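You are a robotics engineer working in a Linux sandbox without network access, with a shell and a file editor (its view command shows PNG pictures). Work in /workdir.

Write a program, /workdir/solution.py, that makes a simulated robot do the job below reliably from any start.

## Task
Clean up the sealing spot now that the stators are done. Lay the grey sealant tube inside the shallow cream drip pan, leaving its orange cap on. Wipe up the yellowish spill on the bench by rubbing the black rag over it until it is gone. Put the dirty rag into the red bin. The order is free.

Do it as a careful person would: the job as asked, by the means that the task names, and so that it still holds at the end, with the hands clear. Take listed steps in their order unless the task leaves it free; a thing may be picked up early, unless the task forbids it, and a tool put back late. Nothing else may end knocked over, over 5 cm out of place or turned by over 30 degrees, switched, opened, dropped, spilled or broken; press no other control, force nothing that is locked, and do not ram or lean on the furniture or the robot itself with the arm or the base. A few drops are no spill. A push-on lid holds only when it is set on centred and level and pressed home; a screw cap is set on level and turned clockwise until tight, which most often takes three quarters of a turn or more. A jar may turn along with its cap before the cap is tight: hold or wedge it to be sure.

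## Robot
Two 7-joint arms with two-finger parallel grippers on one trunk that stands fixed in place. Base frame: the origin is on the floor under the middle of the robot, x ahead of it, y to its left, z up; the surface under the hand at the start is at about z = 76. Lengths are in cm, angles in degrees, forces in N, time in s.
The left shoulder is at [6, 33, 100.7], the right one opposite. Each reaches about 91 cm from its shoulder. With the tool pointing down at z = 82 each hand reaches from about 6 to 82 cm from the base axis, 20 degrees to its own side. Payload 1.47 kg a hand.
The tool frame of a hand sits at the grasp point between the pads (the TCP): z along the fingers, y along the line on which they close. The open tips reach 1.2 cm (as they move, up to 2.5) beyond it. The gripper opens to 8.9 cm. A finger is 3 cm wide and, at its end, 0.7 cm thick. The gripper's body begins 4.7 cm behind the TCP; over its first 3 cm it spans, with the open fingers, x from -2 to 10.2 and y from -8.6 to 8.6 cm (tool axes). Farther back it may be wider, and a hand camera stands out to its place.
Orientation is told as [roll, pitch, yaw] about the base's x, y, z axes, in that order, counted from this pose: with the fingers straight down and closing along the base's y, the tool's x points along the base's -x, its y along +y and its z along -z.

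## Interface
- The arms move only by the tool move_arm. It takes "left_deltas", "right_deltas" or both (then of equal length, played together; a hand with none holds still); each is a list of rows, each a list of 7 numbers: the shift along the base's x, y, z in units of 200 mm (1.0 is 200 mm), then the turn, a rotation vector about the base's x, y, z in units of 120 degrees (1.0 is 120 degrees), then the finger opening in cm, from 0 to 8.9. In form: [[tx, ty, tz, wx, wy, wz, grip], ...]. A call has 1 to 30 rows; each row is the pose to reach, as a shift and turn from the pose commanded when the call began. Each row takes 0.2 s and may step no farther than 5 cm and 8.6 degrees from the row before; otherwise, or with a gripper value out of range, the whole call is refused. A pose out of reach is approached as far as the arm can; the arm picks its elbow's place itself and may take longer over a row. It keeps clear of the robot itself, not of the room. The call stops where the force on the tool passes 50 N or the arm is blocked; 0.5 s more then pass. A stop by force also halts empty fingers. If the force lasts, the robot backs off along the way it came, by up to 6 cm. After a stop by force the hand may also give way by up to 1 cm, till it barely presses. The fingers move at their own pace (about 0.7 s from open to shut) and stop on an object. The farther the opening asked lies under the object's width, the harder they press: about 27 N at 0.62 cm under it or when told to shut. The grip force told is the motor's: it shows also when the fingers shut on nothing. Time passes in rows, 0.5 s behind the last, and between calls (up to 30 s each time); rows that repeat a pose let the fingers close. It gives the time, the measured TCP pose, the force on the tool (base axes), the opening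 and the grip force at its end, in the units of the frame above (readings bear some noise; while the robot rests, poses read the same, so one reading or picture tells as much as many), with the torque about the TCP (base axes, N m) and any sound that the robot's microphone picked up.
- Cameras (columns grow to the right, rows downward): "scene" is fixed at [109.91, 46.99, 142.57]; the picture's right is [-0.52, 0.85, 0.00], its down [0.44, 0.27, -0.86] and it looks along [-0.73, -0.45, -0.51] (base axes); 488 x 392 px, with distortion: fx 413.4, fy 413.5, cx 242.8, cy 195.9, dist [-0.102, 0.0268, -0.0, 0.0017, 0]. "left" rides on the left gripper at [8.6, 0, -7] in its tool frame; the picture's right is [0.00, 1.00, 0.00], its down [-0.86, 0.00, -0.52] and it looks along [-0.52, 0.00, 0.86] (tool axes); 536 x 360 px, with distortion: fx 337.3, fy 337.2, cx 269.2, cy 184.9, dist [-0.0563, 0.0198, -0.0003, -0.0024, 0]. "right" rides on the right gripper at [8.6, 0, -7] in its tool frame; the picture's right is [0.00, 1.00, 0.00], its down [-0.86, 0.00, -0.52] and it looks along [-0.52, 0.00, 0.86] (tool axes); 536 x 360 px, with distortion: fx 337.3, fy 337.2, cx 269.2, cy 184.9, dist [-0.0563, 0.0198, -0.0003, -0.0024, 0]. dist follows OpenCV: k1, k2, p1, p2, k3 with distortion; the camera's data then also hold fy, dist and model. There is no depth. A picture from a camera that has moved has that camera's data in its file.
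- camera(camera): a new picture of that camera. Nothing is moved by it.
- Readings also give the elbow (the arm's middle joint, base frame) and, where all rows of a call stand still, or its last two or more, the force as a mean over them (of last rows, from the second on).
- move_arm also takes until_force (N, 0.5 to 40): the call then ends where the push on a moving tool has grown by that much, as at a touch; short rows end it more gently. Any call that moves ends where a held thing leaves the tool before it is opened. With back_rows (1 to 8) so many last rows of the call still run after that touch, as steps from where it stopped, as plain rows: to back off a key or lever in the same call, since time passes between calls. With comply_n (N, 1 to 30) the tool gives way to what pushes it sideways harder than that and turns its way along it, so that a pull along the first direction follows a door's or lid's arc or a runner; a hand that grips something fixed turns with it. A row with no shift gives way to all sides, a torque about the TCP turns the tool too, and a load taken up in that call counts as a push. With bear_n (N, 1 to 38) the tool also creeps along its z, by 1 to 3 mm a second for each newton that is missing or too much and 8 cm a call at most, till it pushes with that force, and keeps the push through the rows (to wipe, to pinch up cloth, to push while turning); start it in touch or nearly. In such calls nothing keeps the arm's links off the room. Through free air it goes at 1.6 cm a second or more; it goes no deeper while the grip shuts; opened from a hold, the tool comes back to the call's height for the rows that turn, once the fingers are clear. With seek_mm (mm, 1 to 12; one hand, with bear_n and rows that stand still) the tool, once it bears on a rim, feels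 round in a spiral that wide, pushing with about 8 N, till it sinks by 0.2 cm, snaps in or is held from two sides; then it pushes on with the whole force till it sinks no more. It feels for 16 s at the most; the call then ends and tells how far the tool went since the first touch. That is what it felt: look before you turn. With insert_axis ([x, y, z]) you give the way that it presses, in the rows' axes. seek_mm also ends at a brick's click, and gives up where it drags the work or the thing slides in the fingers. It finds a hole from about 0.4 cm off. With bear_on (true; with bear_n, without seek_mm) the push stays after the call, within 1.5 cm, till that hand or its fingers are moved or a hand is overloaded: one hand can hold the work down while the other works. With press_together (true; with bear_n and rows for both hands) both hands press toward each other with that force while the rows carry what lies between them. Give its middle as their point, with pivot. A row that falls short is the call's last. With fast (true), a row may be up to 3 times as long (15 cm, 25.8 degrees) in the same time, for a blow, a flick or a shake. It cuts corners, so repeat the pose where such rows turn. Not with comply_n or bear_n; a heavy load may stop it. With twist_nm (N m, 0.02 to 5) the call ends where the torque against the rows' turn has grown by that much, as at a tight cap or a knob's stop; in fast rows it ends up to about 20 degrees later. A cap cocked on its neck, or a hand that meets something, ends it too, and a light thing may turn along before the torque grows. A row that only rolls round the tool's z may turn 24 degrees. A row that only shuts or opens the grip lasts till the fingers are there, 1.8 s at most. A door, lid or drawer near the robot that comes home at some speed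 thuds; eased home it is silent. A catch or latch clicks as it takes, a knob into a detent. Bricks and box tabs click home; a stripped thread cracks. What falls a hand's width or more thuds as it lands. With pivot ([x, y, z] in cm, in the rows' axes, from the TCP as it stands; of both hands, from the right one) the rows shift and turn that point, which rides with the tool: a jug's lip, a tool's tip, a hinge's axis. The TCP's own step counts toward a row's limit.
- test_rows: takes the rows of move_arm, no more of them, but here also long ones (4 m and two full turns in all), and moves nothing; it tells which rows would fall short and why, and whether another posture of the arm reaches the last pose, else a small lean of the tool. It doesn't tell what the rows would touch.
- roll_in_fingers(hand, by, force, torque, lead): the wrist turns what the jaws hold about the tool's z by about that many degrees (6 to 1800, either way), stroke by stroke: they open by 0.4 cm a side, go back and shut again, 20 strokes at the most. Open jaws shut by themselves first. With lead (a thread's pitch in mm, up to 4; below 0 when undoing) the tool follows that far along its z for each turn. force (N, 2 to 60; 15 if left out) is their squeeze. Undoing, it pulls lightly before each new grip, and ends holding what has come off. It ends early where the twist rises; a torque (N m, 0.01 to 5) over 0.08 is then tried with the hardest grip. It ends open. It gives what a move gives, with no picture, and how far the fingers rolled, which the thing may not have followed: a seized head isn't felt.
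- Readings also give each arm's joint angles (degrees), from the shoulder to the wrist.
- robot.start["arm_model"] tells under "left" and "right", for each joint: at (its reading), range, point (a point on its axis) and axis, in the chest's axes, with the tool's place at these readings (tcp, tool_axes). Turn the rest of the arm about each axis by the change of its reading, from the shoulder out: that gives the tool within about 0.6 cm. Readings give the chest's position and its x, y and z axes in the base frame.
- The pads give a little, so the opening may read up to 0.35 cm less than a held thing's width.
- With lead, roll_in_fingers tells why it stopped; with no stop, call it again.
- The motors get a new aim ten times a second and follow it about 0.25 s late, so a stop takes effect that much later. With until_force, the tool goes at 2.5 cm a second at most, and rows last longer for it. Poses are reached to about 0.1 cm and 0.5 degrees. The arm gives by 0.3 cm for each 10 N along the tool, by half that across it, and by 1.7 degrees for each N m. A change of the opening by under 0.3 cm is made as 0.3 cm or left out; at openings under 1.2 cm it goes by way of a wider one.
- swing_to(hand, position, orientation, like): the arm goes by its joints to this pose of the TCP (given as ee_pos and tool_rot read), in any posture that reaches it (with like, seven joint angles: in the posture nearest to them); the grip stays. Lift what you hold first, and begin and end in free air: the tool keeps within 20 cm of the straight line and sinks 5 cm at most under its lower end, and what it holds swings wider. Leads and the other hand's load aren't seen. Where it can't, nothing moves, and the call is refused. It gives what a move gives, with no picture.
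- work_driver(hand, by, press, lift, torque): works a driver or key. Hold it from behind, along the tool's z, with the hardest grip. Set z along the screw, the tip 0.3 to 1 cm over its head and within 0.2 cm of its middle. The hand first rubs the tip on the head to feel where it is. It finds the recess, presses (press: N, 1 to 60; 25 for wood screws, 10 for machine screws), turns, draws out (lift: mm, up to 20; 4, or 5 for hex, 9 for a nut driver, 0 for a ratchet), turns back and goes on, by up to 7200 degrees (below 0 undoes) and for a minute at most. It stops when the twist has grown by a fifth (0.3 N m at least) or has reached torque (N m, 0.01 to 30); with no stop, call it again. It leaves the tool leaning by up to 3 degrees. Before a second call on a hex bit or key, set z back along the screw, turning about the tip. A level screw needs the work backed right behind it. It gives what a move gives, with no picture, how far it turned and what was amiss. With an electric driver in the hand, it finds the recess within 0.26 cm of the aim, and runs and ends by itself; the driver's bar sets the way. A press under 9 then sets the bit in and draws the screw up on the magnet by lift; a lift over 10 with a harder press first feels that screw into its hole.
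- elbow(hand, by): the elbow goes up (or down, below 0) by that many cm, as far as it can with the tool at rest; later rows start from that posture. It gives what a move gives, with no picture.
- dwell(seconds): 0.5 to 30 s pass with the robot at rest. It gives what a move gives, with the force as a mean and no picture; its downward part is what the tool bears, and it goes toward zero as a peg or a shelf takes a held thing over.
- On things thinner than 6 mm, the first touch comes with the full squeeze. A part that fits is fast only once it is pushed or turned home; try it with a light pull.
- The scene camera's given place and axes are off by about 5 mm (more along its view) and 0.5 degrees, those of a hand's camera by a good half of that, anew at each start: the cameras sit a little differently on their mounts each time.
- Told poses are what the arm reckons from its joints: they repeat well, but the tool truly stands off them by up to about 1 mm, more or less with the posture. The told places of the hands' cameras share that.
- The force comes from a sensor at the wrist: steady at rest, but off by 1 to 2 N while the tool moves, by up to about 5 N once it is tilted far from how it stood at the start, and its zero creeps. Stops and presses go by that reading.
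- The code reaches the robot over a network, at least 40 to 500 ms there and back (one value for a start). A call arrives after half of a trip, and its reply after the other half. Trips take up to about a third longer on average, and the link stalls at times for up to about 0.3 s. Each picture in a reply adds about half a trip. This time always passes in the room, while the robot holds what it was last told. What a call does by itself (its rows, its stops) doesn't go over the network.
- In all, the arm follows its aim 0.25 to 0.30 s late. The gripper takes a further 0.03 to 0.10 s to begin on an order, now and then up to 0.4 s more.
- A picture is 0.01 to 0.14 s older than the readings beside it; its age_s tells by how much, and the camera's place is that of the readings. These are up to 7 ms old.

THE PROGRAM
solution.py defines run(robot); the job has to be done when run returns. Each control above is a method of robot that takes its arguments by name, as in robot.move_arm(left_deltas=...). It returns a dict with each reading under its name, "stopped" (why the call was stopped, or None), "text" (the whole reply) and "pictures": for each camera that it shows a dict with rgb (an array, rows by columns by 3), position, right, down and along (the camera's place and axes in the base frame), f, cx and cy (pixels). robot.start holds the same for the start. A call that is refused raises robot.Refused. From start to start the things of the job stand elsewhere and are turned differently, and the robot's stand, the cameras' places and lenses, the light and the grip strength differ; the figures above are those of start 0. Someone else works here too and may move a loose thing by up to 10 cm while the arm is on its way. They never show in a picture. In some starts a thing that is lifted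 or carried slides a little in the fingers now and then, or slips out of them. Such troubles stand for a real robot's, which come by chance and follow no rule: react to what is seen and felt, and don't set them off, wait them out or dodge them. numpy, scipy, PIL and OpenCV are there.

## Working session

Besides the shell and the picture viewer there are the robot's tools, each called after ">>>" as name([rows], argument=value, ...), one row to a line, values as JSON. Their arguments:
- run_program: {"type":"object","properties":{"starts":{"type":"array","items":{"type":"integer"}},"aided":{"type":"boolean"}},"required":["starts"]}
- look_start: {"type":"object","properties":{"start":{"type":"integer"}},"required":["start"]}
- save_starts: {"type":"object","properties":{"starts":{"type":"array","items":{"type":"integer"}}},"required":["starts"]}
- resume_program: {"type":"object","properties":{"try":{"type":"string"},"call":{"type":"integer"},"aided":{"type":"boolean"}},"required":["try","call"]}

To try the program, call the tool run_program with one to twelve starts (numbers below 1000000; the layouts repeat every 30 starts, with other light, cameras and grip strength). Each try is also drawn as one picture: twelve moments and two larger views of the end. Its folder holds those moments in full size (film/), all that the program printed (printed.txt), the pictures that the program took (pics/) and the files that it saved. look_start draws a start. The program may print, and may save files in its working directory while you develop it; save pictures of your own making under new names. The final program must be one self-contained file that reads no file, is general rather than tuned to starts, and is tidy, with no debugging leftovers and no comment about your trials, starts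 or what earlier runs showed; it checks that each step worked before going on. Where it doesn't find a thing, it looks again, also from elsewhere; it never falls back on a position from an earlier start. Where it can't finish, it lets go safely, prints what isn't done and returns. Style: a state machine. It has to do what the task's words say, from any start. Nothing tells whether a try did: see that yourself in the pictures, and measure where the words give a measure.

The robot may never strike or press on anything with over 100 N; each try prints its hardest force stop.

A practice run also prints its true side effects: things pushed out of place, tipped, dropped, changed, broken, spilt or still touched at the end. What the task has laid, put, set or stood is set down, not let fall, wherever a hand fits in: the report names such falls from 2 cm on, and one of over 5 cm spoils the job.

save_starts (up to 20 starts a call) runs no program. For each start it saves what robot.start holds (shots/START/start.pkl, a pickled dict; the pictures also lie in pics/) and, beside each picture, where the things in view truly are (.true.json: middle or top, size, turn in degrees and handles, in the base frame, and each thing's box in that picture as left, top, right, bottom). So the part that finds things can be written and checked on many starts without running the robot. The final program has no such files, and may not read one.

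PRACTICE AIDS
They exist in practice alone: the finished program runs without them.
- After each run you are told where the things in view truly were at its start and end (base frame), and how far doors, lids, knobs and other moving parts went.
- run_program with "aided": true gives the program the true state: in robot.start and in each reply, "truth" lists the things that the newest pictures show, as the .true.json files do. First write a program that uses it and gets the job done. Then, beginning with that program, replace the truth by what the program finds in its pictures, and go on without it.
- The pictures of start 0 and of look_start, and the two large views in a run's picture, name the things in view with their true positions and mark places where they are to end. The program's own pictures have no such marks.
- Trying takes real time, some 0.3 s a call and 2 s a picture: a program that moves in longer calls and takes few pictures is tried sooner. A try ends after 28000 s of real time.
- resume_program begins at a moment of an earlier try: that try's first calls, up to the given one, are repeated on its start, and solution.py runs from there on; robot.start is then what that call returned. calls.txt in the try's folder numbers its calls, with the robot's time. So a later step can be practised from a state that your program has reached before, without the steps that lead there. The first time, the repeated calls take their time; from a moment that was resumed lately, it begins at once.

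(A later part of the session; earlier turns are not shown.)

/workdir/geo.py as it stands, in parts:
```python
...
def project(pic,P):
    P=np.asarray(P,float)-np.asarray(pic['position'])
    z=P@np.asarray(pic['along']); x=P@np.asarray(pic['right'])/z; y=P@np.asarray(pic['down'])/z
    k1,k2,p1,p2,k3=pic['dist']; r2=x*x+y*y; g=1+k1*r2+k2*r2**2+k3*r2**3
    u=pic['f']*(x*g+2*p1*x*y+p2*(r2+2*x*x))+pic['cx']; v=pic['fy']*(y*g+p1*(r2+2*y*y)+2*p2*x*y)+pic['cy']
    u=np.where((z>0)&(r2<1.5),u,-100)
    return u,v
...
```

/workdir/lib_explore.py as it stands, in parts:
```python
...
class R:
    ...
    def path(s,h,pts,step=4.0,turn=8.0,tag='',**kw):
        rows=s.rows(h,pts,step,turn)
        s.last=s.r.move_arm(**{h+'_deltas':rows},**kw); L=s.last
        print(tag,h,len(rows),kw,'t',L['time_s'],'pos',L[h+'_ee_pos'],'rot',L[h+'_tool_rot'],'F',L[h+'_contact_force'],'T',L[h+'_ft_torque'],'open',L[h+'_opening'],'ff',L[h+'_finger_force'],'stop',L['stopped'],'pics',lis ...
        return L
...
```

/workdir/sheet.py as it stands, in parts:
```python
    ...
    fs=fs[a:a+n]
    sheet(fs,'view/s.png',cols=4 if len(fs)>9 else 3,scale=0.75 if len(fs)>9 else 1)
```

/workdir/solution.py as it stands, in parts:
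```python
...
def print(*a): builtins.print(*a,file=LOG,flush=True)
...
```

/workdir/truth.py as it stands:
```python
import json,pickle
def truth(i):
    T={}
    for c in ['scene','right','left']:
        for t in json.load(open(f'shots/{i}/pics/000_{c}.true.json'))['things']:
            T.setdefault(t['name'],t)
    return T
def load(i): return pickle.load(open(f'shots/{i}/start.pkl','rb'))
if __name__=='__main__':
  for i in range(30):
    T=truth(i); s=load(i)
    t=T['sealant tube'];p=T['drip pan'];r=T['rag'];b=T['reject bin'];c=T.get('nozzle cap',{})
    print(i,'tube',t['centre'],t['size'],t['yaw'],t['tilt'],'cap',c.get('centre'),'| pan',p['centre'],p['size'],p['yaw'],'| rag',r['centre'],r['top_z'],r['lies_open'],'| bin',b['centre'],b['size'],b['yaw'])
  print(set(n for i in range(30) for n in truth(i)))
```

>>> run_program(starts=[1,3,11,13], aided=true)

```text
start 1: the program ran to its end; ended at 55 s after 39 calls; force stops 0; side effects: none; picture: runs/008_start1/film.png
truly, at the start (base frame, cm): sealant tube middle [49.3, -18.0, 77.2], turned 0.0 degrees; drip pan middle [67.7, -9.0, 76.8], turned -89.0 degrees; rag middle [50.0, 1.9, 76.9], its own corners [[42.1, 3.0, 76.1], [43.3, -6.1, 76.6], [58.6, 2.8, 77.0], [56.6, 8.3, 76.0]], 59% lying open; reject bin middle [47.1, 24.8, 79.7], turned 85.0 degrees; test button middle [66.0, 22.0, 81.4], slid to -0.0 (shut 0.0, open 0.4); nozzle cap middle [56.1, -18.0, 77.8], turned 0.0 degrees; sealed stator middle [49.0, -45.3, 80.2], turned 157.0 degrees
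truly, at the end (base frame, cm): sealant tube middle [67.4, -9.3, 77.5], turned 45.0 degrees; drip pan middle [67.7, -9.0, 76.8], turned -89.0 degrees; rag middle [50.0, 1.9, 76.9], its own corners [[42.1, 3.0, 76.1], [43.3, -6.1, 76.6], [58.6, 2.8, 77.0], [56.6, 8.3, 76.0]], 59% lying open; reject bin middle [47.1, 24.8, 79.7], turned 85.0 degrees; test button middle [66.0, 22.0, 81.4], slid to -0.0 (shut 0.0, open 0.4); tester power switch middle [70.8, 27.0, 82.2], turned to -0.0 degrees (shut 0.0, open 50.0); tester lid middle [69.2, 36.5, 84.7], turned to -0.0 degrees (shut 0.0, open 95.0); contact pad middle [69.5, 36.5, 83.7], slid to -0.0 (shut 0.0, open 0.3); tool drawer middle [59.3, 43.0, 66.4], slid to 0.0 (shut 0.0, open 30.0); insulation tester middle [73.0, 31.0, 82.7], turned -90.0 degrees; grooved block middle [70.0, 8.0, 76.5], turned -90.0 degrees; pad of batch slips middle [47.5, 54.0, 76.4], turned -86.0 degrees; rubber stamp middle [46.0, 69.0, 79.9], turned -86.0 degrees; marker pen middle [62.0, 53.5, 76.9], turned -8.0 degrees; nozzle cap middle [72.3, -4.4, 78.1], turned 45.0 degrees; ink pad middle [63.5, 66.5, 76.8], turned -90.0 degrees
truly, parts that move: test button slides from 0 (shut) to 4 (open) mm: -0 at the start, -0 to -0 on the way, -0 at the end; solvent spray trigger turns from 0 (shut) to 20 (open) degrees: -0 at the start, -0 to -0 on the way, -0 at the end; tester power switch turns from 0 (shut) to 50 (open) degrees: -0 at the start, -0 to -0 on the way, -0 at the end; tester lid turns from 0 (shut) to 95 (open) degrees: -0 at the start, -0 to -0 on the way, -0 at the end; contact pad slides from 0 (shut) to 3 (open) mm: -0 at the start, -0 to -0 on the way, -0 at the end; tool drawer slides from 0 (shut) to 300 (open) mm: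 0 at the start, 0 to 0 on the way, 0 at the end

start 3: the program crashed; ended at 13 s after 11 calls; force stops 0; side effects: none; picture: runs/008_start3/film.png
truly, at the start (base frame, cm): sealant tube middle [44.3, -18.0, 77.2], turned 0.0 degrees; drip pan middle [62.8, -9.0, 76.8], turned -88.0 degrees; rag middle [45.0, 1.9, 76.9], its own corners [[37.1, 3.0, 76.1], [38.3, -6.1, 76.6], [53.6, 2.8, 77.0], [51.6, 8.3, 76.0]], 59% lying open; reject bin middle [43.8, 22.5, 79.7], turned -95.0 degrees; sealed stator middle [44.0, -45.2, 80.2], turned 157.0 degrees; bare stator middle [55.0, -45.4, 80.2], turned -90.0 degrees; bare stator middle [43.8, -45.6, 77.4], turned -109.0 degrees; nozzle cap middle [51.1, -18.0, 77.8], turned 0.0 degrees; bare stator middle [54.8, -45.6, 77.4], turned -58.0 degrees; bare stator middle [66.0, -45.5, 80.2], turned 160.0 degrees; sealed stator middle [44.0, -57.5, 80.2], turned -62.0 degrees; bare stator middle [65.8, -45.5, 77.4], turned -7.0 degrees; sealed stator middle [54.9, -57.4, 80.2], turned -28.0 degrees; bare stator middle [43.8, -57.6, 77.4], turned 28.0 degrees; upper stator tray middle [60.4, -57.4, 80.5], turned -90.0 degrees; bare stator middle [54.8, -57.6, 77.4], turned 79.0 degrees
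truly, at the end (base frame, cm): sealant tube middle [44.3, -18.0, 77.2], turned 0.0 degrees; drip pan middle [62.8, -9.0, 76.8], turned -88.0 degrees; rag middle [45.0, 1.9, 76.9], its own corners [[37.1, 3.0, 76.1], [38.3, -6.1, 76.6], [53.6, 2.8, 77.0], [51.6, 8.3, 76.0]], 59% lying open; reject bin middle [43.8, 22.5, 79.7], turned -95.0 degrees; nozzle cap middle [51.1, -18.0, 77.8], turned 0.0 degrees; sealed stator middle [44.0, -45.2, 80.2], turned 157.0 degrees; rubber stamp middle [41.0, 69.0, 79.9], turned -86.0 degrees; bare stator middle [55.0, -45.4, 80.2], turned -90.0 degrees; bare stator middle [43.8, -45.6, 77.4], turned -109.0 degrees; pad of batch slips middle [42.5, 54.0, 76.4], turned -86.0 degrees; bare stator middle [54.8, -45.6, 77.4], turned -58.0 degrees; bare stator middle [66.0, -45.5, 80.2], turned 160.0 degrees; ink pad middle [58.5, 66.5, 76.8], turned -90.0 degrees; marker pen middle [57.0, 53.5, 76.9], turned -8.0 degrees; bare stator middle [65.8, -45.5, 77.4], turned -7.0 degrees; sealed stator middle [44.0, -57.5, 80.2], turned -62.0 degrees
Traceback (most recent call last):
  File "solution.py", line 67, in run
    try: work(b)
         ~~~~^^^
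  File "solution.py", line 77, in work
    b.go('right',[g[0],g[1],78.9],step=0.6,until_force=4,tag='down')
    ~~~~^^^^^^^^^^^^^^^^^^^^^^^^^^^^^^^^^^^^^^^^^^^^^^^^^^^^^^^^^^^^
  File "solution.py", line 27, in go
    def go(s,h,p=None,r=None,g=None,**kw): return s.path(h,[(p,r,g)],**kw)
                                                  ~~~~~~^^^^^^^^^^^^^^^^^^
  File "solution.py", line 58, in path
    L=s.last=s.r.move_arm(**{h+'_deltas':rows},**kw); s.upd(L,tag)
             ~~~~~~~~~~~~^^^^^^^^^^^^^^^^^^^^^^^^^^^
Refused: the rows must be a list of 1 to 30 entries

start 11: the program crashed; ended at 10 s after 11 calls; force stops 0; side effects: none; picture: runs/008_start11/film.png
truly, at the start (base frame, cm): sealant tube middle [39.3, -23.0, 77.2], turned 0.0 degrees; drip pan middle [57.7, -14.0, 76.8], turned -89.0 degrees; rag middle [40.0, -3.1, 76.9], its own corners [[32.1, -2.0, 76.1], [33.3, -11.1, 76.6], [48.6, -2.2, 77.0], [46.6, 3.3, 76.0]], 59% lying open; reject bin middle [39.1, 18.7, 79.7], turned 86.0 degrees; nozzle cap middle [46.1, -23.0, 77.8], turned 0.0 degrees; sealed stator middle [39.0, -50.2, 80.2], turned 157.0 degrees; bare stator middle [50.0, -50.4, 80.2], turned -90.0 degrees; test button middle [56.0, 17.0, 81.4], slid to -0.0 (shut 0.0, open 0.4); bare stator middle [38.8, -50.6, 77.4], turned -109.0 degrees; bare stator middle [49.8, -50.6, 77.4], turned -58.0 degrees; bare stator middle [61.0, -50.5, 80.2], turned 160.0 degrees; tester power switch middle [60.8, 22.0, 82.2], turned to -0.0 degrees (shut 0.0, open 50.0); grooved block middle [60.0, 3.0, 76.5], turned -90.0 degrees; bare stator middle [60.8, -50.5, 77.4], turned -7.0 degrees; sealed stator middle [39.0, -62.5, 80.2], turned -62.0 degrees; tester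 lid middle [59.2, 31.5, 84.7], turned to -0.0 degrees (shut 0.0, open 95.0)
truly, at the end (base frame, cm): sealant tube middle [39.3, -23.0, 77.2], turned 0.0 degrees; drip pan middle [57.7, -14.0, 76.8], turned -89.0 degrees; rag middle [40.0, -3.1, 76.9], its own corners [[32.1, -2.0, 76.1], [33.3, -11.1, 76.6], [48.6, -2.2, 77.0], [46.6, 3.3, 76.0]], 59% lying open; reject bin middle [39.1, 18.7, 79.7], turned 86.0 degrees; nozzle cap middle [46.1, -23.0, 77.8], turned 0.0 degrees; rubber stamp middle [36.0, 64.0, 79.9], turned -86.0 degrees; sealed stator middle [39.0, -50.2, 80.2], turned 157.0 degrees; pad of batch slips middle [37.5, 49.0, 76.4], turned -86.0 degrees; ink pad middle [53.5, 61.5, 76.8], turned -90.0 degrees; bare stator middle [50.0, -50.4, 80.2], turned -90.0 degrees; bare stator middle [38.8, -50.6, 77.4], turned -109.0 degrees; bare stator middle [49.8, -50.6, 77.4], turned -58.0 degrees; marker pen middle [52.0, 48.5, 76.9], turned -8.0 degrees; bare stator middle [61.0, -50.5, 80.2], turned 160.0 degrees; bare stator middle [60.8, -50.5, 77.4], turned -7.0 degrees; grooved block middle [60.0, 3.0, 76.5], turned -90.0 degrees
truly, parts that move: test button slides from 0 (shut) to 4 (open) mm: -0 at the start, -0 to -0 on the way, -0 at the end; tester power switch turns from 0 (shut) to 50 (open) degrees: -0 at the start, -0 to -0 on the way, -0 at the end; tester lid turns from 0 (shut) to 95 (open) degrees: -0 at the start, -0 to -0 on the way, -0 at the end
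Traceback (most recent call last):
  File "solution.py", line 67, in run
    try: work(b)
         ~~~~^^^
  File "solution.py", line 77, in work
    b.go('right',[g[0],g[1],78.9],step=0.6,until_force=4,tag='down')
    ~~~~^^^^^^^^^^^^^^^^^^^^^^^^^^^^^^^^^^^^^^^^^^^^^^^^^^^^^^^^^^^^
  File "solution.py", line 27, in go
    def go(s,h,p=None,r=None,g=None,**kw): return s.path(h,[(p,r,g)],**kw)
                                                  ~~~~~~^^^^^^^^^^^^^^^^^^
  File "solution.py", line 58, in path
    L=s.last=s.r.move_arm(**{h+'_deltas':rows},**kw); s.upd(L,tag)
             ~~~~~~~~~~~~^^^^^^^^^^^^^^^^^^^^^^^^^^^
Refused: the rows must be a list of 1 to 30 entries

start 13: the program ran to its end; ended at 61 s after 39 calls; force stops 0; side effects: none; picture: runs/008_start13/film.png
truly, at the start (base frame, cm): sealant tube middle [49.3, -18.0, 77.2], turned 0.0 degrees; drip pan middle [67.7, -9.0, 76.8], turned -89.0 degrees; rag middle [50.0, 1.9, 76.9], its own corners [[42.1, 3.0, 76.1], [43.3, -6.1, 76.6], [58.6, 2.8, 77.0], [56.6, 8.3, 76.0]], 59% lying open; reject bin middle [51.0, 33.2, 79.7], turned 91.0 degrees; nozzle cap middle [56.1, -18.0, 77.8], turned 0.0 degrees; sealed stator middle [49.0, -45.3, 80.2], turned 157.0 degrees; bare stator middle [48.8, -45.6, 77.4], turned -109.0 degrees; bare stator middle [60.0, -45.4, 80.2], turned -90.0 degrees; bare stator middle [59.8, -45.6, 77.4], turned -58.0 degrees; test button middle [66.0, 22.0, 81.4], slid to -0.0 (shut 0.0, open 0.4)
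truly, at the end (base frame, cm): sealant tube middle [67.7, -8.9, 77.5], turned 45.0 degrees; drip pan middle [67.7, -9.0, 76.8], turned -89.0 degrees; rag middle [50.0, 1.9, 76.9], its own corners [[42.1, 3.0, 76.1], [43.3, -6.1, 76.6], [58.6, 2.8, 77.0], [56.6, 8.3, 76.0]], 59% lying open; reject bin middle [51.0, 33.2, 79.7], turned 91.0 degrees; tester lid middle [69.2, 36.5, 84.7], turned to -0.0 degrees (shut 0.0, open 95.0); contact pad middle [69.5, 36.5, 83.7], slid to -0.0 (shut 0.0, open 0.3); test button middle [66.0, 22.0, 81.4], slid to -0.0 (shut 0.0, open 0.4); tester power switch middle [70.8, 27.0, 82.2], turned to -0.0 degrees (shut 0.0, open 50.0); pad of batch slips middle [47.5, 54.0, 76.4], turned -86.0 degrees; tool drawer middle [59.3, 43.0, 66.4], slid to 0.0 (shut 0.0, open 30.0); marker pen middle [62.0, 53.5, 76.9], turned -8.0 degrees; insulation tester middle [73.0, 31.0, 82.7], turned -90.0 degrees; grooved block middle [70.0, 8.0, 76.5], turned -90.0 degrees; rubber stamp middle [46.0, 69.0, 79.9], turned -86.0 degrees; ink pad middle [63.5, 66.5, 76.8], turned -90.0 degrees; insulation tester cord middle [83.3, 57.0, 76.9]
truly, parts that move: test button slides from 0 (shut) to 4 (open) mm: -0 at the start, -0 to -0 on the way, -0 at the end; solvent spray trigger turns from 0 (shut) to 20 (open) degrees: -0 at the start, -0 to -0 on the way, -0 at the end; tester power switch turns from 0 (shut) to 50 (open) degrees: -0 at the start, -0 to -0 on the way, -0 at the end; tester lid turns from 0 (shut) to 95 (open) degrees: -0 at the start, -0 to -0 on the way, -0 at the end; contact pad slides from 0 (shut) to 3 (open) mm: -0 at the start, -0 to -0 on the way, -0 at the end; tool drawer slides from 0 (shut) to 300 (open) mm: 0 at the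 start, 0 to 0 on the way, 0 at the end
```

```bash
cd /workdir; cut -c1-330 runs/008_start3/log.txt | head -4; echo; cut -c1-300 runs/008_start11/log.txt | head -3; echo; cut -c1-250 runs/008_start1/log.txt; echo; cut -c1-250 runs/008_start13/log.txt | grep -v "low bin"
```

```text
park       3.6 [36, 62, 110] [81, -83, -51, 78, -44, 131, -167] [6, 62, 108] []
turn       7.1 [44, -25, 105] [-130, -104, 25, 110, 80, 155, 176] [27, -12, 98] ["right hand out of reach, approached as far as the arm can: row 8 (row 8: the arm would meet the robot's body; short by 1.0 cm and 7.0 degrees)"]
look tube  8.2 [44, -25, 105] [-130, -104, 25, 110, 80, 155, 176] [27, -12, 98] ['right hand out of reach, approached as far as the arm can: row 1 (row 1: joint 7 at its end (1 is at the shoulder); short by 0.7 cm and 8.0 degrees)']
hover      10.3 [44, -25, 105] [-130, -104, 25, 110, 80, 155, 176] [27, -12, 98] ['right hand out of reach, approached as far as the arm can: row 1 (row 1: joint 7 at its end (1 is at the shoulder); short by 1.2 cm and 8.0 degrees)']

park       4.2 [36, 62, 110] [80, -81, -53, 79, -43, 130, -168] [5, 62, 108] []
turn       6.9 [42, -25, 106] [-127, -103, 25, 112, 73, 154, 175] [25, -11, 99] ["right hand out of reach, approached as far as the arm can: row 8 (row 8: the arm would meet the robot's body; short by 0.5 cm and 3.0 degrees)"]
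look tube  7.8 [42, -25, 106] [-127, -103, 25, 112, 73, 154, 175] [25, -11, 99] ["right hand out of reach, approached as far as the arm can: row 1 (row 1: the arm would meet the robot's body; short by 0.4 cm and 8.0 degrees)"]

park       3.6 [36, 62, 110] [81, -83, -51, 78, -44, 131, -167] [6, 62, 108] []
turn       7.4 [42, -20, 105] [43, -20, -19, 122, -7, 77, -64] [3, -38, 130] []
look tube  10.6 [53, -14, 108] [26, -15, 1, 126, -20, 43, 38] [3, -34, 130] []
hover      13.0 [51, -18, 88] [24, 7, -5, 124, 1, 49, 18] [14, -30, 129] []
low        14.5 [51, -18, 82] [23, 13, -5, 127, 2, 41, 17] [17, -29, 128] []
down       17.0 [51, -18, 79] [23, 17, -4, 128, 2, 35, 17] [19, -28, 127] []
close      18.4 [51, -18, 79] [23, 17, -4, 128, 2, 35, 17] [19, -28, 127] []
lift       19.7 [51, -18, 83] [23, 12, -5, 127, 2, 41, 17] [16, -29, 128] []
carry      22.6 [69, -8, 83] [19, 50, 4, 66, -3, 64, -22] [30, -24, 116] []
lay        25.8 [69, -8, 79] [19, 52, 4, 68, -4, 60, -22] [31, -24, 114] []
open       27.2 [69, -8, 80] [19, 52, 4, 68, -4, 60, -22] [31, -24, 114] []
look pan   29.7 [64, -9, 104] [32, 10, -7, 105, -18, 39, 37] [15, -28, 129] []
look spill 32.2 [56, -30, 94] [21, -7, -18, 143, -15, 13, 16] [8, -34, 130] []
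look rag   35.0 [46, 2, 102] [30, -3, 17, 121, -32, 45, 67] [8, -30, 130] []
low rag    37.2 [50, 2, 83] [26, 27, 14, 105, -8, 48, 24] [21, -24, 124] []
at spill   41.1 [60, -30, 81] [4, 25, 0, 111, 0, 44, 3] [23, -32, 125] []
aside      43.2 [55, -16, 94] [14, 11, 6, 108, -1, 61, 20] [16, -30, 128] []
over bin   47.6 [47, 25, 93] [42, 48, 23, 58, -19, 68, -27] [23, -15, 117] []
low bin    49.7 [47, 25, 91] [41, 48, 23, 62, -19, 64, -27] [23, -15, 117] []
low bin    51.5 [47, 25, 89] [41, 48, 23, 64, -20, 62, -26] [23, -15, 117] []
low bin    52.6 [47, 25, 87] [41, 49, 22, 66, -20, 59, -26] [24, -15, 116] []
low bin    53.5 [47, 25, 86] [41, 50, 22, 66, -20, 58, -26] [24, -15, 116] []
low bin    54.5 [47, 25, 87] [41, 49, 22, 66, -20, 58, -26] [24, -15, 116] []

park       4.4 [36, 62, 110] [80, -81, -53, 78, -43, 130, -168] [5, 62, 108] []
turn       8.6 [42, -20, 105] [74, -28, -44, 121, -19, 80, -53] [7, -44, 128] []
look tube  11.8 [53, -14, 108] [50, -16, -21, 125, -29, 46, 44] [5, -37, 130] []
hover      14.4 [51, -18, 88] [48, 8, -30, 124, 5, 50, 15] [14, -29, 129] []
low        16.2 [51, -18, 82] [50, 15, -32, 127, 12, 41, 10] [16, -26, 128] []
down       18.9 [51, -18, 79] [48, 20, -30, 128, 16, 36, 7] [17, -24, 127] []
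close      20.4 [51, -18, 79] [48, 20, -30, 128, 16, 36, 7] [17, -24, 127] []
lift       21.9 [51, -18, 83] [50, 14, -32, 127, 11, 42, 11] [16, -26, 128] []
carry      25.2 [69, -8, 83] [32, 51, -17, 65, 15, 66, -30] [29, -21, 115] []
lay        28.7 [69, -8, 79] [32, 54, -16, 67, 15, 61, -30] [30, -20, 114] []
open       30.0 [69, -8, 79] [32, 54, -16, 67, 15, 61, -30] [30, -20, 114] []
look pan   33.0 [64, -9, 104] [58, 12, -35, 105, -10, 38, 32] [14, -26, 128] []
look spill 35.7 [56, -30, 94] [51, -9, -50, 142, -30, 14, 27] [8, -36, 130] []
look rag   38.8 [46, 2, 102] [59, -3, -10, 121, -33, 46, 68] [9, -30, 130] []
low rag    41.2 [50, 2, 83] [49, 27, -12, 105, 7, 49, 13] [19, -20, 124] []
at spill   45.4 [60, -30, 81] [27, 27, -25, 111, 16, 45, -7] [23, -27, 124] []
aside      47.7 [55, -16, 94] [40, 12, -21, 108, 4, 61, 17] [15, -28, 128] []
over bin   51.7 [51, 33, 93] [55, 52, 2, 57, -1, 41, -34] [21, -11, 115] []
```

```bash
cd /workdir; python3 - <<'E'
from truth import *
for i in range(30):
    s=load(i); print(i,[round(a) for a in s['right_joint angles']],[round(a) for a in s['left_joint angles']])
import pickle
L=pickle.load(open('runs/008_start1/log.pkl','rb'))
import cv2,numpy as np
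ims=[]
for e in L:
    if e['cam']=='right':
        im=e['pic']['rgb'].copy(); cv2.putText(im,e['tag'],(5,15),0,0.6,(255,0,0),2); ims.append(cv2.resize(im,None,fx=0.7,fy=0.7,interpolation=cv2.INTER_AREA))
while len(ims)%4: ims.append(ims[0]*0)
cv2.imwrite('view/s.png',np.vstack([np.hstack(ims[i:i+4]) for i in range(0,len(ims),4)])[:,:,::-1])
E
```

```text
0 [64, -35, -25, 120, -14, 92, -138] [54, -23, -17, 116, -6, 86, -141]
1 [63, -40, -24, 120, -16, 97, -138] [36, -14, 2, 111, 0, 82, -143]
2 [75, -46, -39, 119, -27, 99, -139] [52, -19, -14, 108, -5, 91, -142]
3 [-73, -31, 59, 116, 26, 83, 158] [50, -16, -12, 107, -3, 88, -141]
4 [64, -35, -25, 115, -14, 97, -138] [40, -11, -2, 99, 0, 93, -142]
5 [61, -31, -23, 120, -12, 89, -139] [52, -19, -14, 111, -5, 87, -141]
6 [78, -36, -45, 123, -24, 85, -139] [33, -11, 4, 101, 1, 91, -143]
7 [66, -50, -34, 123, -26, 100, -143] [37, -6, 5, 107, 0, 80, -138]
8 [63, -38, -25, 122, -15, 94, -138] [38, -14, -1, 110, 0, 84, -143]
9 [73, -46, -41, 126, -28, 91, -139] [22, 7, 17, 88, -2, 85, -140]
10 [77, -39, -42, 118, -25, 92, -139] [38, -14, -2, 100, 0, 93, -143]
11 [-65, -39, 45, 121, 26, 89, 153] [35, -11, 4, 108, 1, 82, -141]
12 [64, -32, -25, 116, -13, 93, -138] [36, -14, 2, 115, 0, 79, -143]
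13 [96, -39, -56, 110, -32, 94, -135] [33, -11, 4, 101, 1, 90, -143]
14 [64, -39, -24, 115, -15, 100, -138] [34, -10, 6, 106, 1, 83, -141]
15 [74, -42, -41, 124, -26, 90, -140] [8, 6, 24, 82, -2, 93, -148]
16 [65, -34, -25, 116, -14, 96, -138] [66, -29, -26, 113, -12, 94, -138]
17 [64, -38, -25, 121, -15, 94, -138] [34, -10, 5, 104, 1, 86, -141]
18 [-65, -40, 48, 124, 28, 86, 153] [53, -21, -16, 113, -5, 87, -141]
19 [61, -35, -43, 124, -23, 84, -154] [42, -12, -4, 101, -1, 91, -142]
20 [63, -33, -24, 120, -13, 90, -138] [52, -19, -14, 113, -5, 86, -141]
21 [75, -40, -43, 125, -26, 86, -139] [50, -15, -11, 111, -3, 84, -141]
22 [64, -38, -25, 117, -15, 98, -138] [39, -17, -3, 111, -1, 86, -144]
23 [-57, -38, 37, 122, 22, 90, 153] [43, -9, -2, 111, 0, 77, -139]
24 [76, -43, -39, 114, -26, 100, -140] [49, -14, -11, 101, -3, 92, -141]
25 [57, -28, -20, 118, -9, 88, -140] [59, -19, -31, 118, -10, 79, -149]
26 [65, -36, -25, 114, -14, 98, -138] [28, 1, 5, 88, 0, 91, -147]
27 [76, -39, -43, 124, -26, 86, -139] [38, -18, -14, 117, -4, 81, -155]
28 [79, -33, -45, 119, -23, 86, -139] [61, -29, -23, 118, -11, 89, -139]
29 [-69, -28, 42, 110, 18, 91, 150] [24, 5, 14, 92, -1, 83, -142]
```

View /workdir/view/s.png

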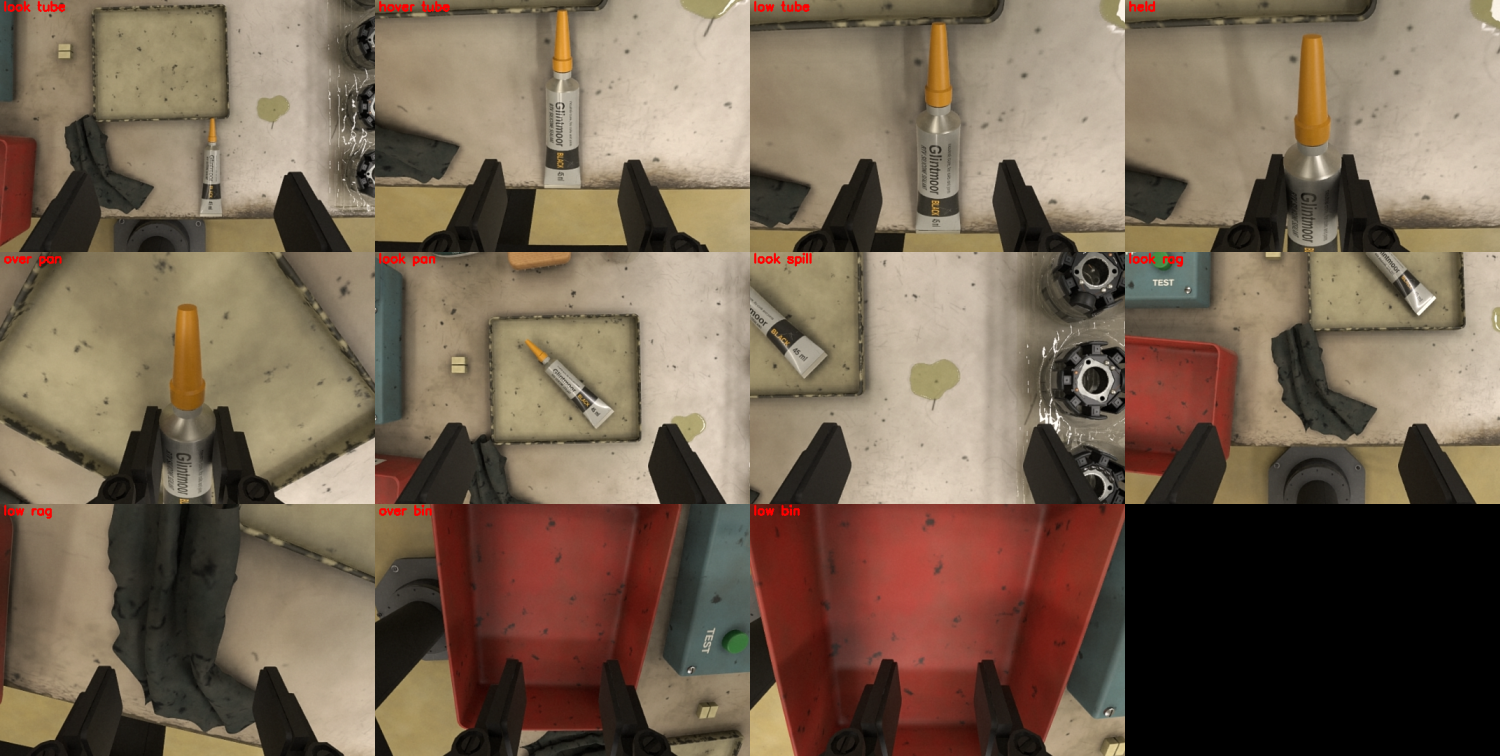

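>>> save_starts(starts=[30,31,32,33,34,35,36,37,38,39,40,41,42,43,44,45,46,47,48,49])

```text
shots/30: start.pkl, pics/000_scene.true.json, pics/000_right.true.json, pics/000_left.true.json
shots/31: start.pkl, pics/000_scene.true.json, pics/000_right.true.json, pics/000_left.true.json
shots/32: start.pkl, pics/000_scene.true.json, pics/000_right.true.json, pics/000_left.true.json
shots/33: start.pkl, pics/000_scene.true.json, pics/000_right.true.json, pics/000_left.true.json
shots/34: start.pkl, pics/000_scene.true.json, pics/000_right.true.json, pics/000_left.true.json
shots/35: start.pkl, pics/000_scene.true.json, pics/000_right.true.json, pics/000_left.true.json
shots/36: start.pkl, pics/000_scene.true.json, pics/000_right.true.json, pics/000_left.true.json
shots/37: start.pkl, pics/000_scene.true.json, pics/000_right.true.json, pics/000_left.true.json
shots/38: start.pkl, pics/000_scene.true.json, pics/000_right.true.json, pics/000_left.true.json
shots/39: start.pkl, pics/000_scene.true.json, pics/000_right.true.json, pics/000_left.true.json
shots/40: start.pkl, pics/000_scene.true.json, pics/000_right.true.json, pics/000_left.true.json
shots/41: start.pkl, pics/000_scene.true.json, pics/000_right.true.json, pics/000_left.true.json
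shots/42: start.pkl, pics/000_scene.true.json, pics/000_right.true.json, pics/000_left.true.json
shots/43: start.pkl, pics/000_scene.true.json, pics/000_right.true.json, pics/000_left.true.json
shots/44: start.pkl, pics/000_scene.true.json, pics/000_right.true.json, pics/000_left.true.json
shots/45: start.pkl, pics/000_scene.true.json, pics/000_right.true.json, pics/000_left.true.json
shots/46: start.pkl, pics/000_scene.true.json, pics/000_right.true.json, pics/000_left.true.json
shots/47: start.pkl, pics/000_scene.true.json, pics/000_right.true.json, pics/000_left.true.json
shots/48: start.pkl, pics/000_scene.true.json, pics/000_right.true.json, pics/000_left.true.json
shots/49: start.pkl, pics/000_scene.true.json, pics/000_right.true.json, pics/000_left.true.json
```

```bash
cd /workdir; cat > stats.py <<'E'
from truth import *; from geo import *
def white(rgb):
    p=cv2.resize(rgb,None,fx=.25,fy=.25,interpolation=cv2.INTER_AREA).reshape(-1,3).astype(float)
    lo,hi=p.min(1),p.max(1)
    ok=(hi<250)&(lo>0.68*hi)
    p=p[ok]; lo=lo[ok]
    return np.median(p[lo>=np.percentile(lo,55)],0)
def samp(pic,P):
    u,v=project(pic,np.array(P,float)); im=cv2.GaussianBlur(pic['rgb'].astype(np.float32),(0,0),0.8)
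    h,w=im.shape[:2]; ok=(u>2)&(u<w-3)&(v>2)&(v<(h-3 if h>380 else 225))
    if ok.mean()<0.7: return None
    return np.median(im[np.round(v[ok]).astype(int),np.round(u[ok]).astype(int)],0)
def patch(c,r,z): return [[c[0]+a,c[1]+b,z] for a in np.linspace(-r,r,3) for b in np.linspace(-r,r,3)]
S={}
for i in range(50):
    s=load(i); T=truth(i); t=np.array(T['sealant tube']['centre'])
    pts=dict(pan=patch(t+[13,6,0],2,76.3),pan2=patch(t+[13,14,0],2,76.3),spill=patch(t+[10.7,-11.6,0],1,76),cap=patch(t+[6,0,0],.15,78),band=patch(t+[-3.3,-0.8,0],.2,77.5),body=patch(t+[-6.8,0,0],.3,77),
      rag=patch(t+[0.7,20,0],1.5,77),bin=patch(T['reject bin']['centre'],3,78),b_spill=patch(t+[4,-11,0],2,76),b_mid=patch(t+[2,9,0],2,76),b_right=patch(t+[14,28,0],1.5,76),b_stain=patch(t+[-7,-8,0],1,76),floor=patch(t+[-13,-10,0],1,76))
    for c,p in s['pictures'].items():
        w=white(p['rgb']); S.setdefault(('white',c),[]).append([np.log(w[0]/w[2]),np.log(w[1])-np.log(w[0]*w[2])/2,w[1]/255])
        for n,P in pts.items():
            v=samp(p,P)
            if v is None: continue
            l=np.log((v+4)/(w+4)); S.setdefault((n,c),[]).append([l[0]-l[2],l[1]-(l[0]+l[2])/2,np.exp(l[1])])
for k in sorted(S):
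    a=np.array(S[k]); q=np.percentile(a,[0,10,50,90,100],axis=0).T
    if len(a)>8: print('%-8s %-5s %2d'%(*k,len(a)),'warm',' '.join('%5.2f'%x for x in q[0]),'| green',' '.join('%5.2f'%x for x in q[1]),'| V',' '.join('%4.2f'%x for x in q[2]))
E
python3 stats.py
```

```text
b_mid    left  49 warm -0.05 -0.04 -0.03  0.00  0.01 | green -0.04 -0.03 -0.02 -0.01 -0.00 | V 0.98 0.99 1.02 1.09 1.13
b_mid    right 49 warm  0.01  0.03  0.08  0.10  0.12 | green -0.01  0.00  0.02  0.02  0.03 | V 0.80 0.85 0.91 0.98 1.00
b_mid    scene 50 warm -0.06 -0.03  0.01  0.05  0.10 | green -0.03 -0.03 -0.01  0.01  0.03 | V 0.88 0.97 1.01 1.06 1.08
b_right  left  32 warm  0.01  0.01  0.03  0.06  0.07 | green -0.03 -0.02 -0.01 -0.00  0.00 | V 0.86 0.88 0.92 0.95 0.99
b_right  right 15 warm  0.07  0.09  0.13  0.15  0.16 | green -0.00  0.01  0.03  0.03  0.03 | V 0.74 0.76 0.81 0.88 0.90
b_right  scene 50 warm -0.11  0.02  0.06  0.11  0.17 | green -0.03 -0.02 -0.01  0.01  0.03 | V 0.79 0.86 0.91 0.94 1.23
b_spill  left  10 warm -0.13 -0.12 -0.11 -0.09 -0.09 | green -0.05 -0.04 -0.03 -0.03 -0.03 | V 1.21 1.23 1.28 1.32 1.34
b_spill  right 50 warm -0.07 -0.06 -0.02 -0.01  0.00 | green -0.03 -0.02 -0.01  0.00  0.00 | V 1.04 1.08 1.15 1.22 1.27
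b_spill  scene 50 warm -0.14 -0.12 -0.10 -0.05 -0.01 | green -0.05 -0.05 -0.03 -0.01 -0.00 | V 1.15 1.23 1.28 1.34 1.40
b_stain  left   9 warm -0.04 -0.01  0.02  0.04  0.05 | green -0.02 -0.02 -0.02 -0.01 -0.01 | V 0.83 0.83 0.86 1.06 1.13
b_stain  right 38 warm  0.05  0.07  0.11  0.16  0.18 | green -0.00  0.00  0.01  0.02  0.03 | V 0.64 0.68 0.80 0.90 0.98
b_stain  scene 50 warm -0.09 -0.06  0.03  0.12  0.25 | green -0.04 -0.03 -0.02  0.01  0.07 | V 0.60 0.67 0.91 1.16 1.34
band     left  39 warm -0.24 -0.21 -0.14 -0.07  0.31 | green -0.07 -0.06 -0.04 -0.01  0.06 | V 0.42 0.50 0.66 0.98 1.04
band     right 49 warm -0.15 -0.14 -0.11 -0.02  0.16 | green -0.06 -0.03 -0.01  0.00  0.05 | V 0.31 0.33 0.57 0.75 0.83
band     scene 50 warm -0.17 -0.13 -0.06  0.02  0.27 | green -0.05 -0.04 -0.02  0.00  0.07 | V 0.37 0.51 0.82 1.12 1.25
bin      left  45 warm  0.59  0.62  0.68  0.74  0.76 | green -0.39 -0.38 -0.35 -0.34 -0.33 | V 0.37 0.38 0.41 0.45 0.46
bin      scene 50 warm  0.42  0.48  0.58  0.73  0.88 | green -0.40 -0.36 -0.32 -0.29 -0.26 | V 0.33 0.36 0.43 0.49 0.52
body     left  38 warm -0.19 -0.18 -0.17 -0.14 -0.13 | green -0.04 -0.03 -0.03 -0.02 -0.01 | V 0.90 0.93 1.10 1.22 1.41
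body     right 42 warm -0.12 -0.10 -0.08 -0.06 -0.05 | green -0.02 -0.01  0.00  0.01  0.01 | V 0.86 0.92 1.02 1.11 1.19
body     scene 50 warm -0.19 -0.13 -0.08  0.11  0.17 | green -0.05 -0.03 -0.01  0.03  0.06 | V 0.49 0.71 0.98 1.12 1.54
cap      left  49 warm  0.11  0.63  0.96  1.22  1.34 | green -0.02  0.11  0.23  0.31  0.36 | V 0.61 0.67 0.94 1.04 1.09
cap      right 50 warm  0.39  0.91  1.13  1.22  1.27 | green  0.06  0.19  0.28  0.32  0.34 | V 0.60 0.74 0.85 0.92 0.96
cap      scene 50 warm -0.09 -0.00  0.57  0.83  0.95 | green -0.05 -0.02  0.10  0.18  0.20 | V 0.58 0.69 0.91 1.07 1.17
floor    right 25 warm  0.29  0.32  0.35  0.38  0.41 | green  0.09  0.10  0.11  0.12  0.13 | V 0.59 0.62 0.66 0.70 0.72
floor    scene 50 warm -0.07  0.11  0.25  0.31  0.33 | green -0.00  0.04  0.08  0.11  0.11 | V 0.15 0.88 0.97 1.04 1.10
pan      left  33 warm  0.02  0.03  0.06  0.08  0.10 | green  0.02  0.02  0.04  0.05  0.05 | V 0.91 0.94 0.98 1.03 1.06
pan      right 27 warm  0.09  0.12  0.15  0.18  0.20 | green  0.04  0.06  0.07  0.08  0.08 | V 0.81 0.81 0.84 0.92 0.95
pan      scene 50 warm  0.01  0.04  0.07  0.13  0.18 | green  0.01  0.02  0.03  0.06  0.08 | V 0.85 0.93 0.96 1.01 1.02
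pan2     left  33 warm  0.02  0.03  0.05  0.07  0.09 | green  0.02  0.02  0.03  0.05  0.05 | V 0.97 0.99 1.01 1.06 1.08
pan2     right 27 warm  0.09  0.11  0.15  0.18  0.18 | green  0.04  0.06  0.07  0.08  0.08 | V 0.80 0.83 0.88 0.96 0.98
pan2     scene 50 warm  0.01  0.04  0.07  0.13  0.17 | green  0.01  0.02  0.04  0.06  0.07 | V 0.90 0.97 1.00 1.05 1.06
rag      left  46 warm -0.23 -0.17 -0.14 -0.08 -0.06 | green -0.01 -0.00  0.02  0.04  0.06 | V 0.22 0.25 0.27 0.30 0.32
rag      right 40 warm -0.19 -0.14 -0.07 -0.04  0.04 | green  0.02  0.03  0.04  0.06  0.07 | V 0.22 0.25 0.28 0.31 0.34
rag      scene 50 warm -0.19 -0.18 -0.13 -0.07 -0.02 | green -0.02  0.01  0.02  0.05  0.08 | V 0.19 0.24 0.30 0.35 0.37
spill    left  24 warm  0.14  0.14  0.16  0.17  0.18 | green  0.09  0.09  0.10  0.11  0.11 | V 0.96 0.98 1.02 1.07 1.09
spill    right 41 warm  0.16  0.20  0.23  0.24  0.25 | green  0.10  0.12  0.13  0.13  0.14 | V 0.87 0.89 0.92 0.98 1.05
spill    scene 50 warm -0.11 -0.01  0.15  0.19  0.23 | green -0.05  0.02  0.09  0.12  0.12 | V 0.94 0.99 1.04 1.20 1.44
white    left  50 warm -0.20  0.10  0.18  0.25  0.33 | green  0.01  0.03  0.04  0.06  0.10 | V 0.43 0.50 0.60 0.65 0.74
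white    right 50 warm  0.01  0.04  0.09  0.15  0.21 | green -0.01 -0.00  0.01  0.03  0.04 | V 0.50 0.57 0.64 0.73 0.79
white    scene 50 warm  0.06  0.09  0.15  0.23  0.26 | green -0.00  0.01  0.04  0.06  0.07 | V 0.39 0.50 0.59 0.66 0.70
```

```bash
cd /workdir; python3 - <<'E'
import pickle,numpy as np,cv2
from geo import *
def white(rgb):
    p=cv2.resize(rgb,None,fx=.25,fy=.25,interpolation=cv2.INTER_AREA).reshape(-1,3).astype(float)
    lo,hi=p.min(1),p.max(1)
    ok=(hi<250)&(lo>0.68*hi)
    p=p[ok]; lo=lo[ok]
    return np.median(p[lo>=np.percentile(lo,55)],0)
for run in ['008_start1','007_start7']:
  L=pickle.load(open(f'runs/{run}/log.pkl','rb')); t=np.array(L[0]['truth']['sealant tube']['centre'])
  for e in L:
    if e['cam']!='right': continue
    p=e['pic']; im=cv2.blur(p['rgb'],(5,5)); out=[]
    for P in (t+[3,6,-1.2],t+[13,14,-1]):
        u,v=project(p,P); out.append(im[int(v),int(u)].tolist() if 0<u<535 and 0<v<359 else None)
    print('%-11s'%e['tag'],white(p['rgb']),out,'finger',im[330,{8:70,6:130,5:130}.get(round(e['read'].get('right_opening',8)-0.4),70)])
E
```

```text
look tube   [166. 152. 133.] [[167, 151, 127], [160, 146, 111]] finger [31 29 25]
hover tube  [207. 192. 172.] [[176, 158, 132], None] finger [16 14 11]
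low tube    [178. 165. 147.] [[159, 142, 118], None] finger [15 13 11]
held        [179. 166. 148.] [[154, 138, 114], None] finger [154 133  82]
over pan    [168. 153. 120.] [None, [172, 158, 120]] finger [175 157 129]
look pan    [187. 172. 153.] [[187, 169, 143], [174, 160, 122]] finger [31 29 24]
look spill  [198. 184. 165.] [[157, 141, 115], None] finger [30 27 25]
look rag    [173. 156. 126.] [[179, 162, 137], [172, 159, 120]] finger [33 31 27]
low rag     [158. 140. 113.] [[192, 175, 150], None] finger [159 138  87]
over bin    [116. 110.  96.] [None, None] finger [163 142  92]
low bin     [153. 136. 115.] [None, None] finger [93 30 21]
look tube   [170. 168. 162.] [[168, 165, 155], [55, 55, 48]] finger [77 76 68]
hover tube  [196. 196. 193.] [[172, 169, 158], [168, 167, 143]] finger [175 174 172]
low tube    [195. 195. 192.] [[166, 162, 152], [168, 168, 143]] finger [150 152 112]
held        [177. 178. 175.] [[149, 145, 135], [154, 154, 131]] finger [136 138 103]
over pan    [150. 150. 130.] [None, None] finger [198 198 196]
look pan    [184. 185. 178.] [None, [173, 179, 177]] finger [32 32 30]
look spill  [193. 193. 190.] [[167, 163, 152], None] finger [29 29 28]
look rag    [166. 161. 148.] [[176, 173, 162], [160, 165, 163]] finger [26 26 25]
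low rag     [151. 146. 129.] [None, [26, 26, 25]] finger [169 176 178]
over bin    [110. 125. 123.] [None, None] finger [43 44 45]
low bin     [100. 129. 117.] [None, None] finger [88 34 28]
```

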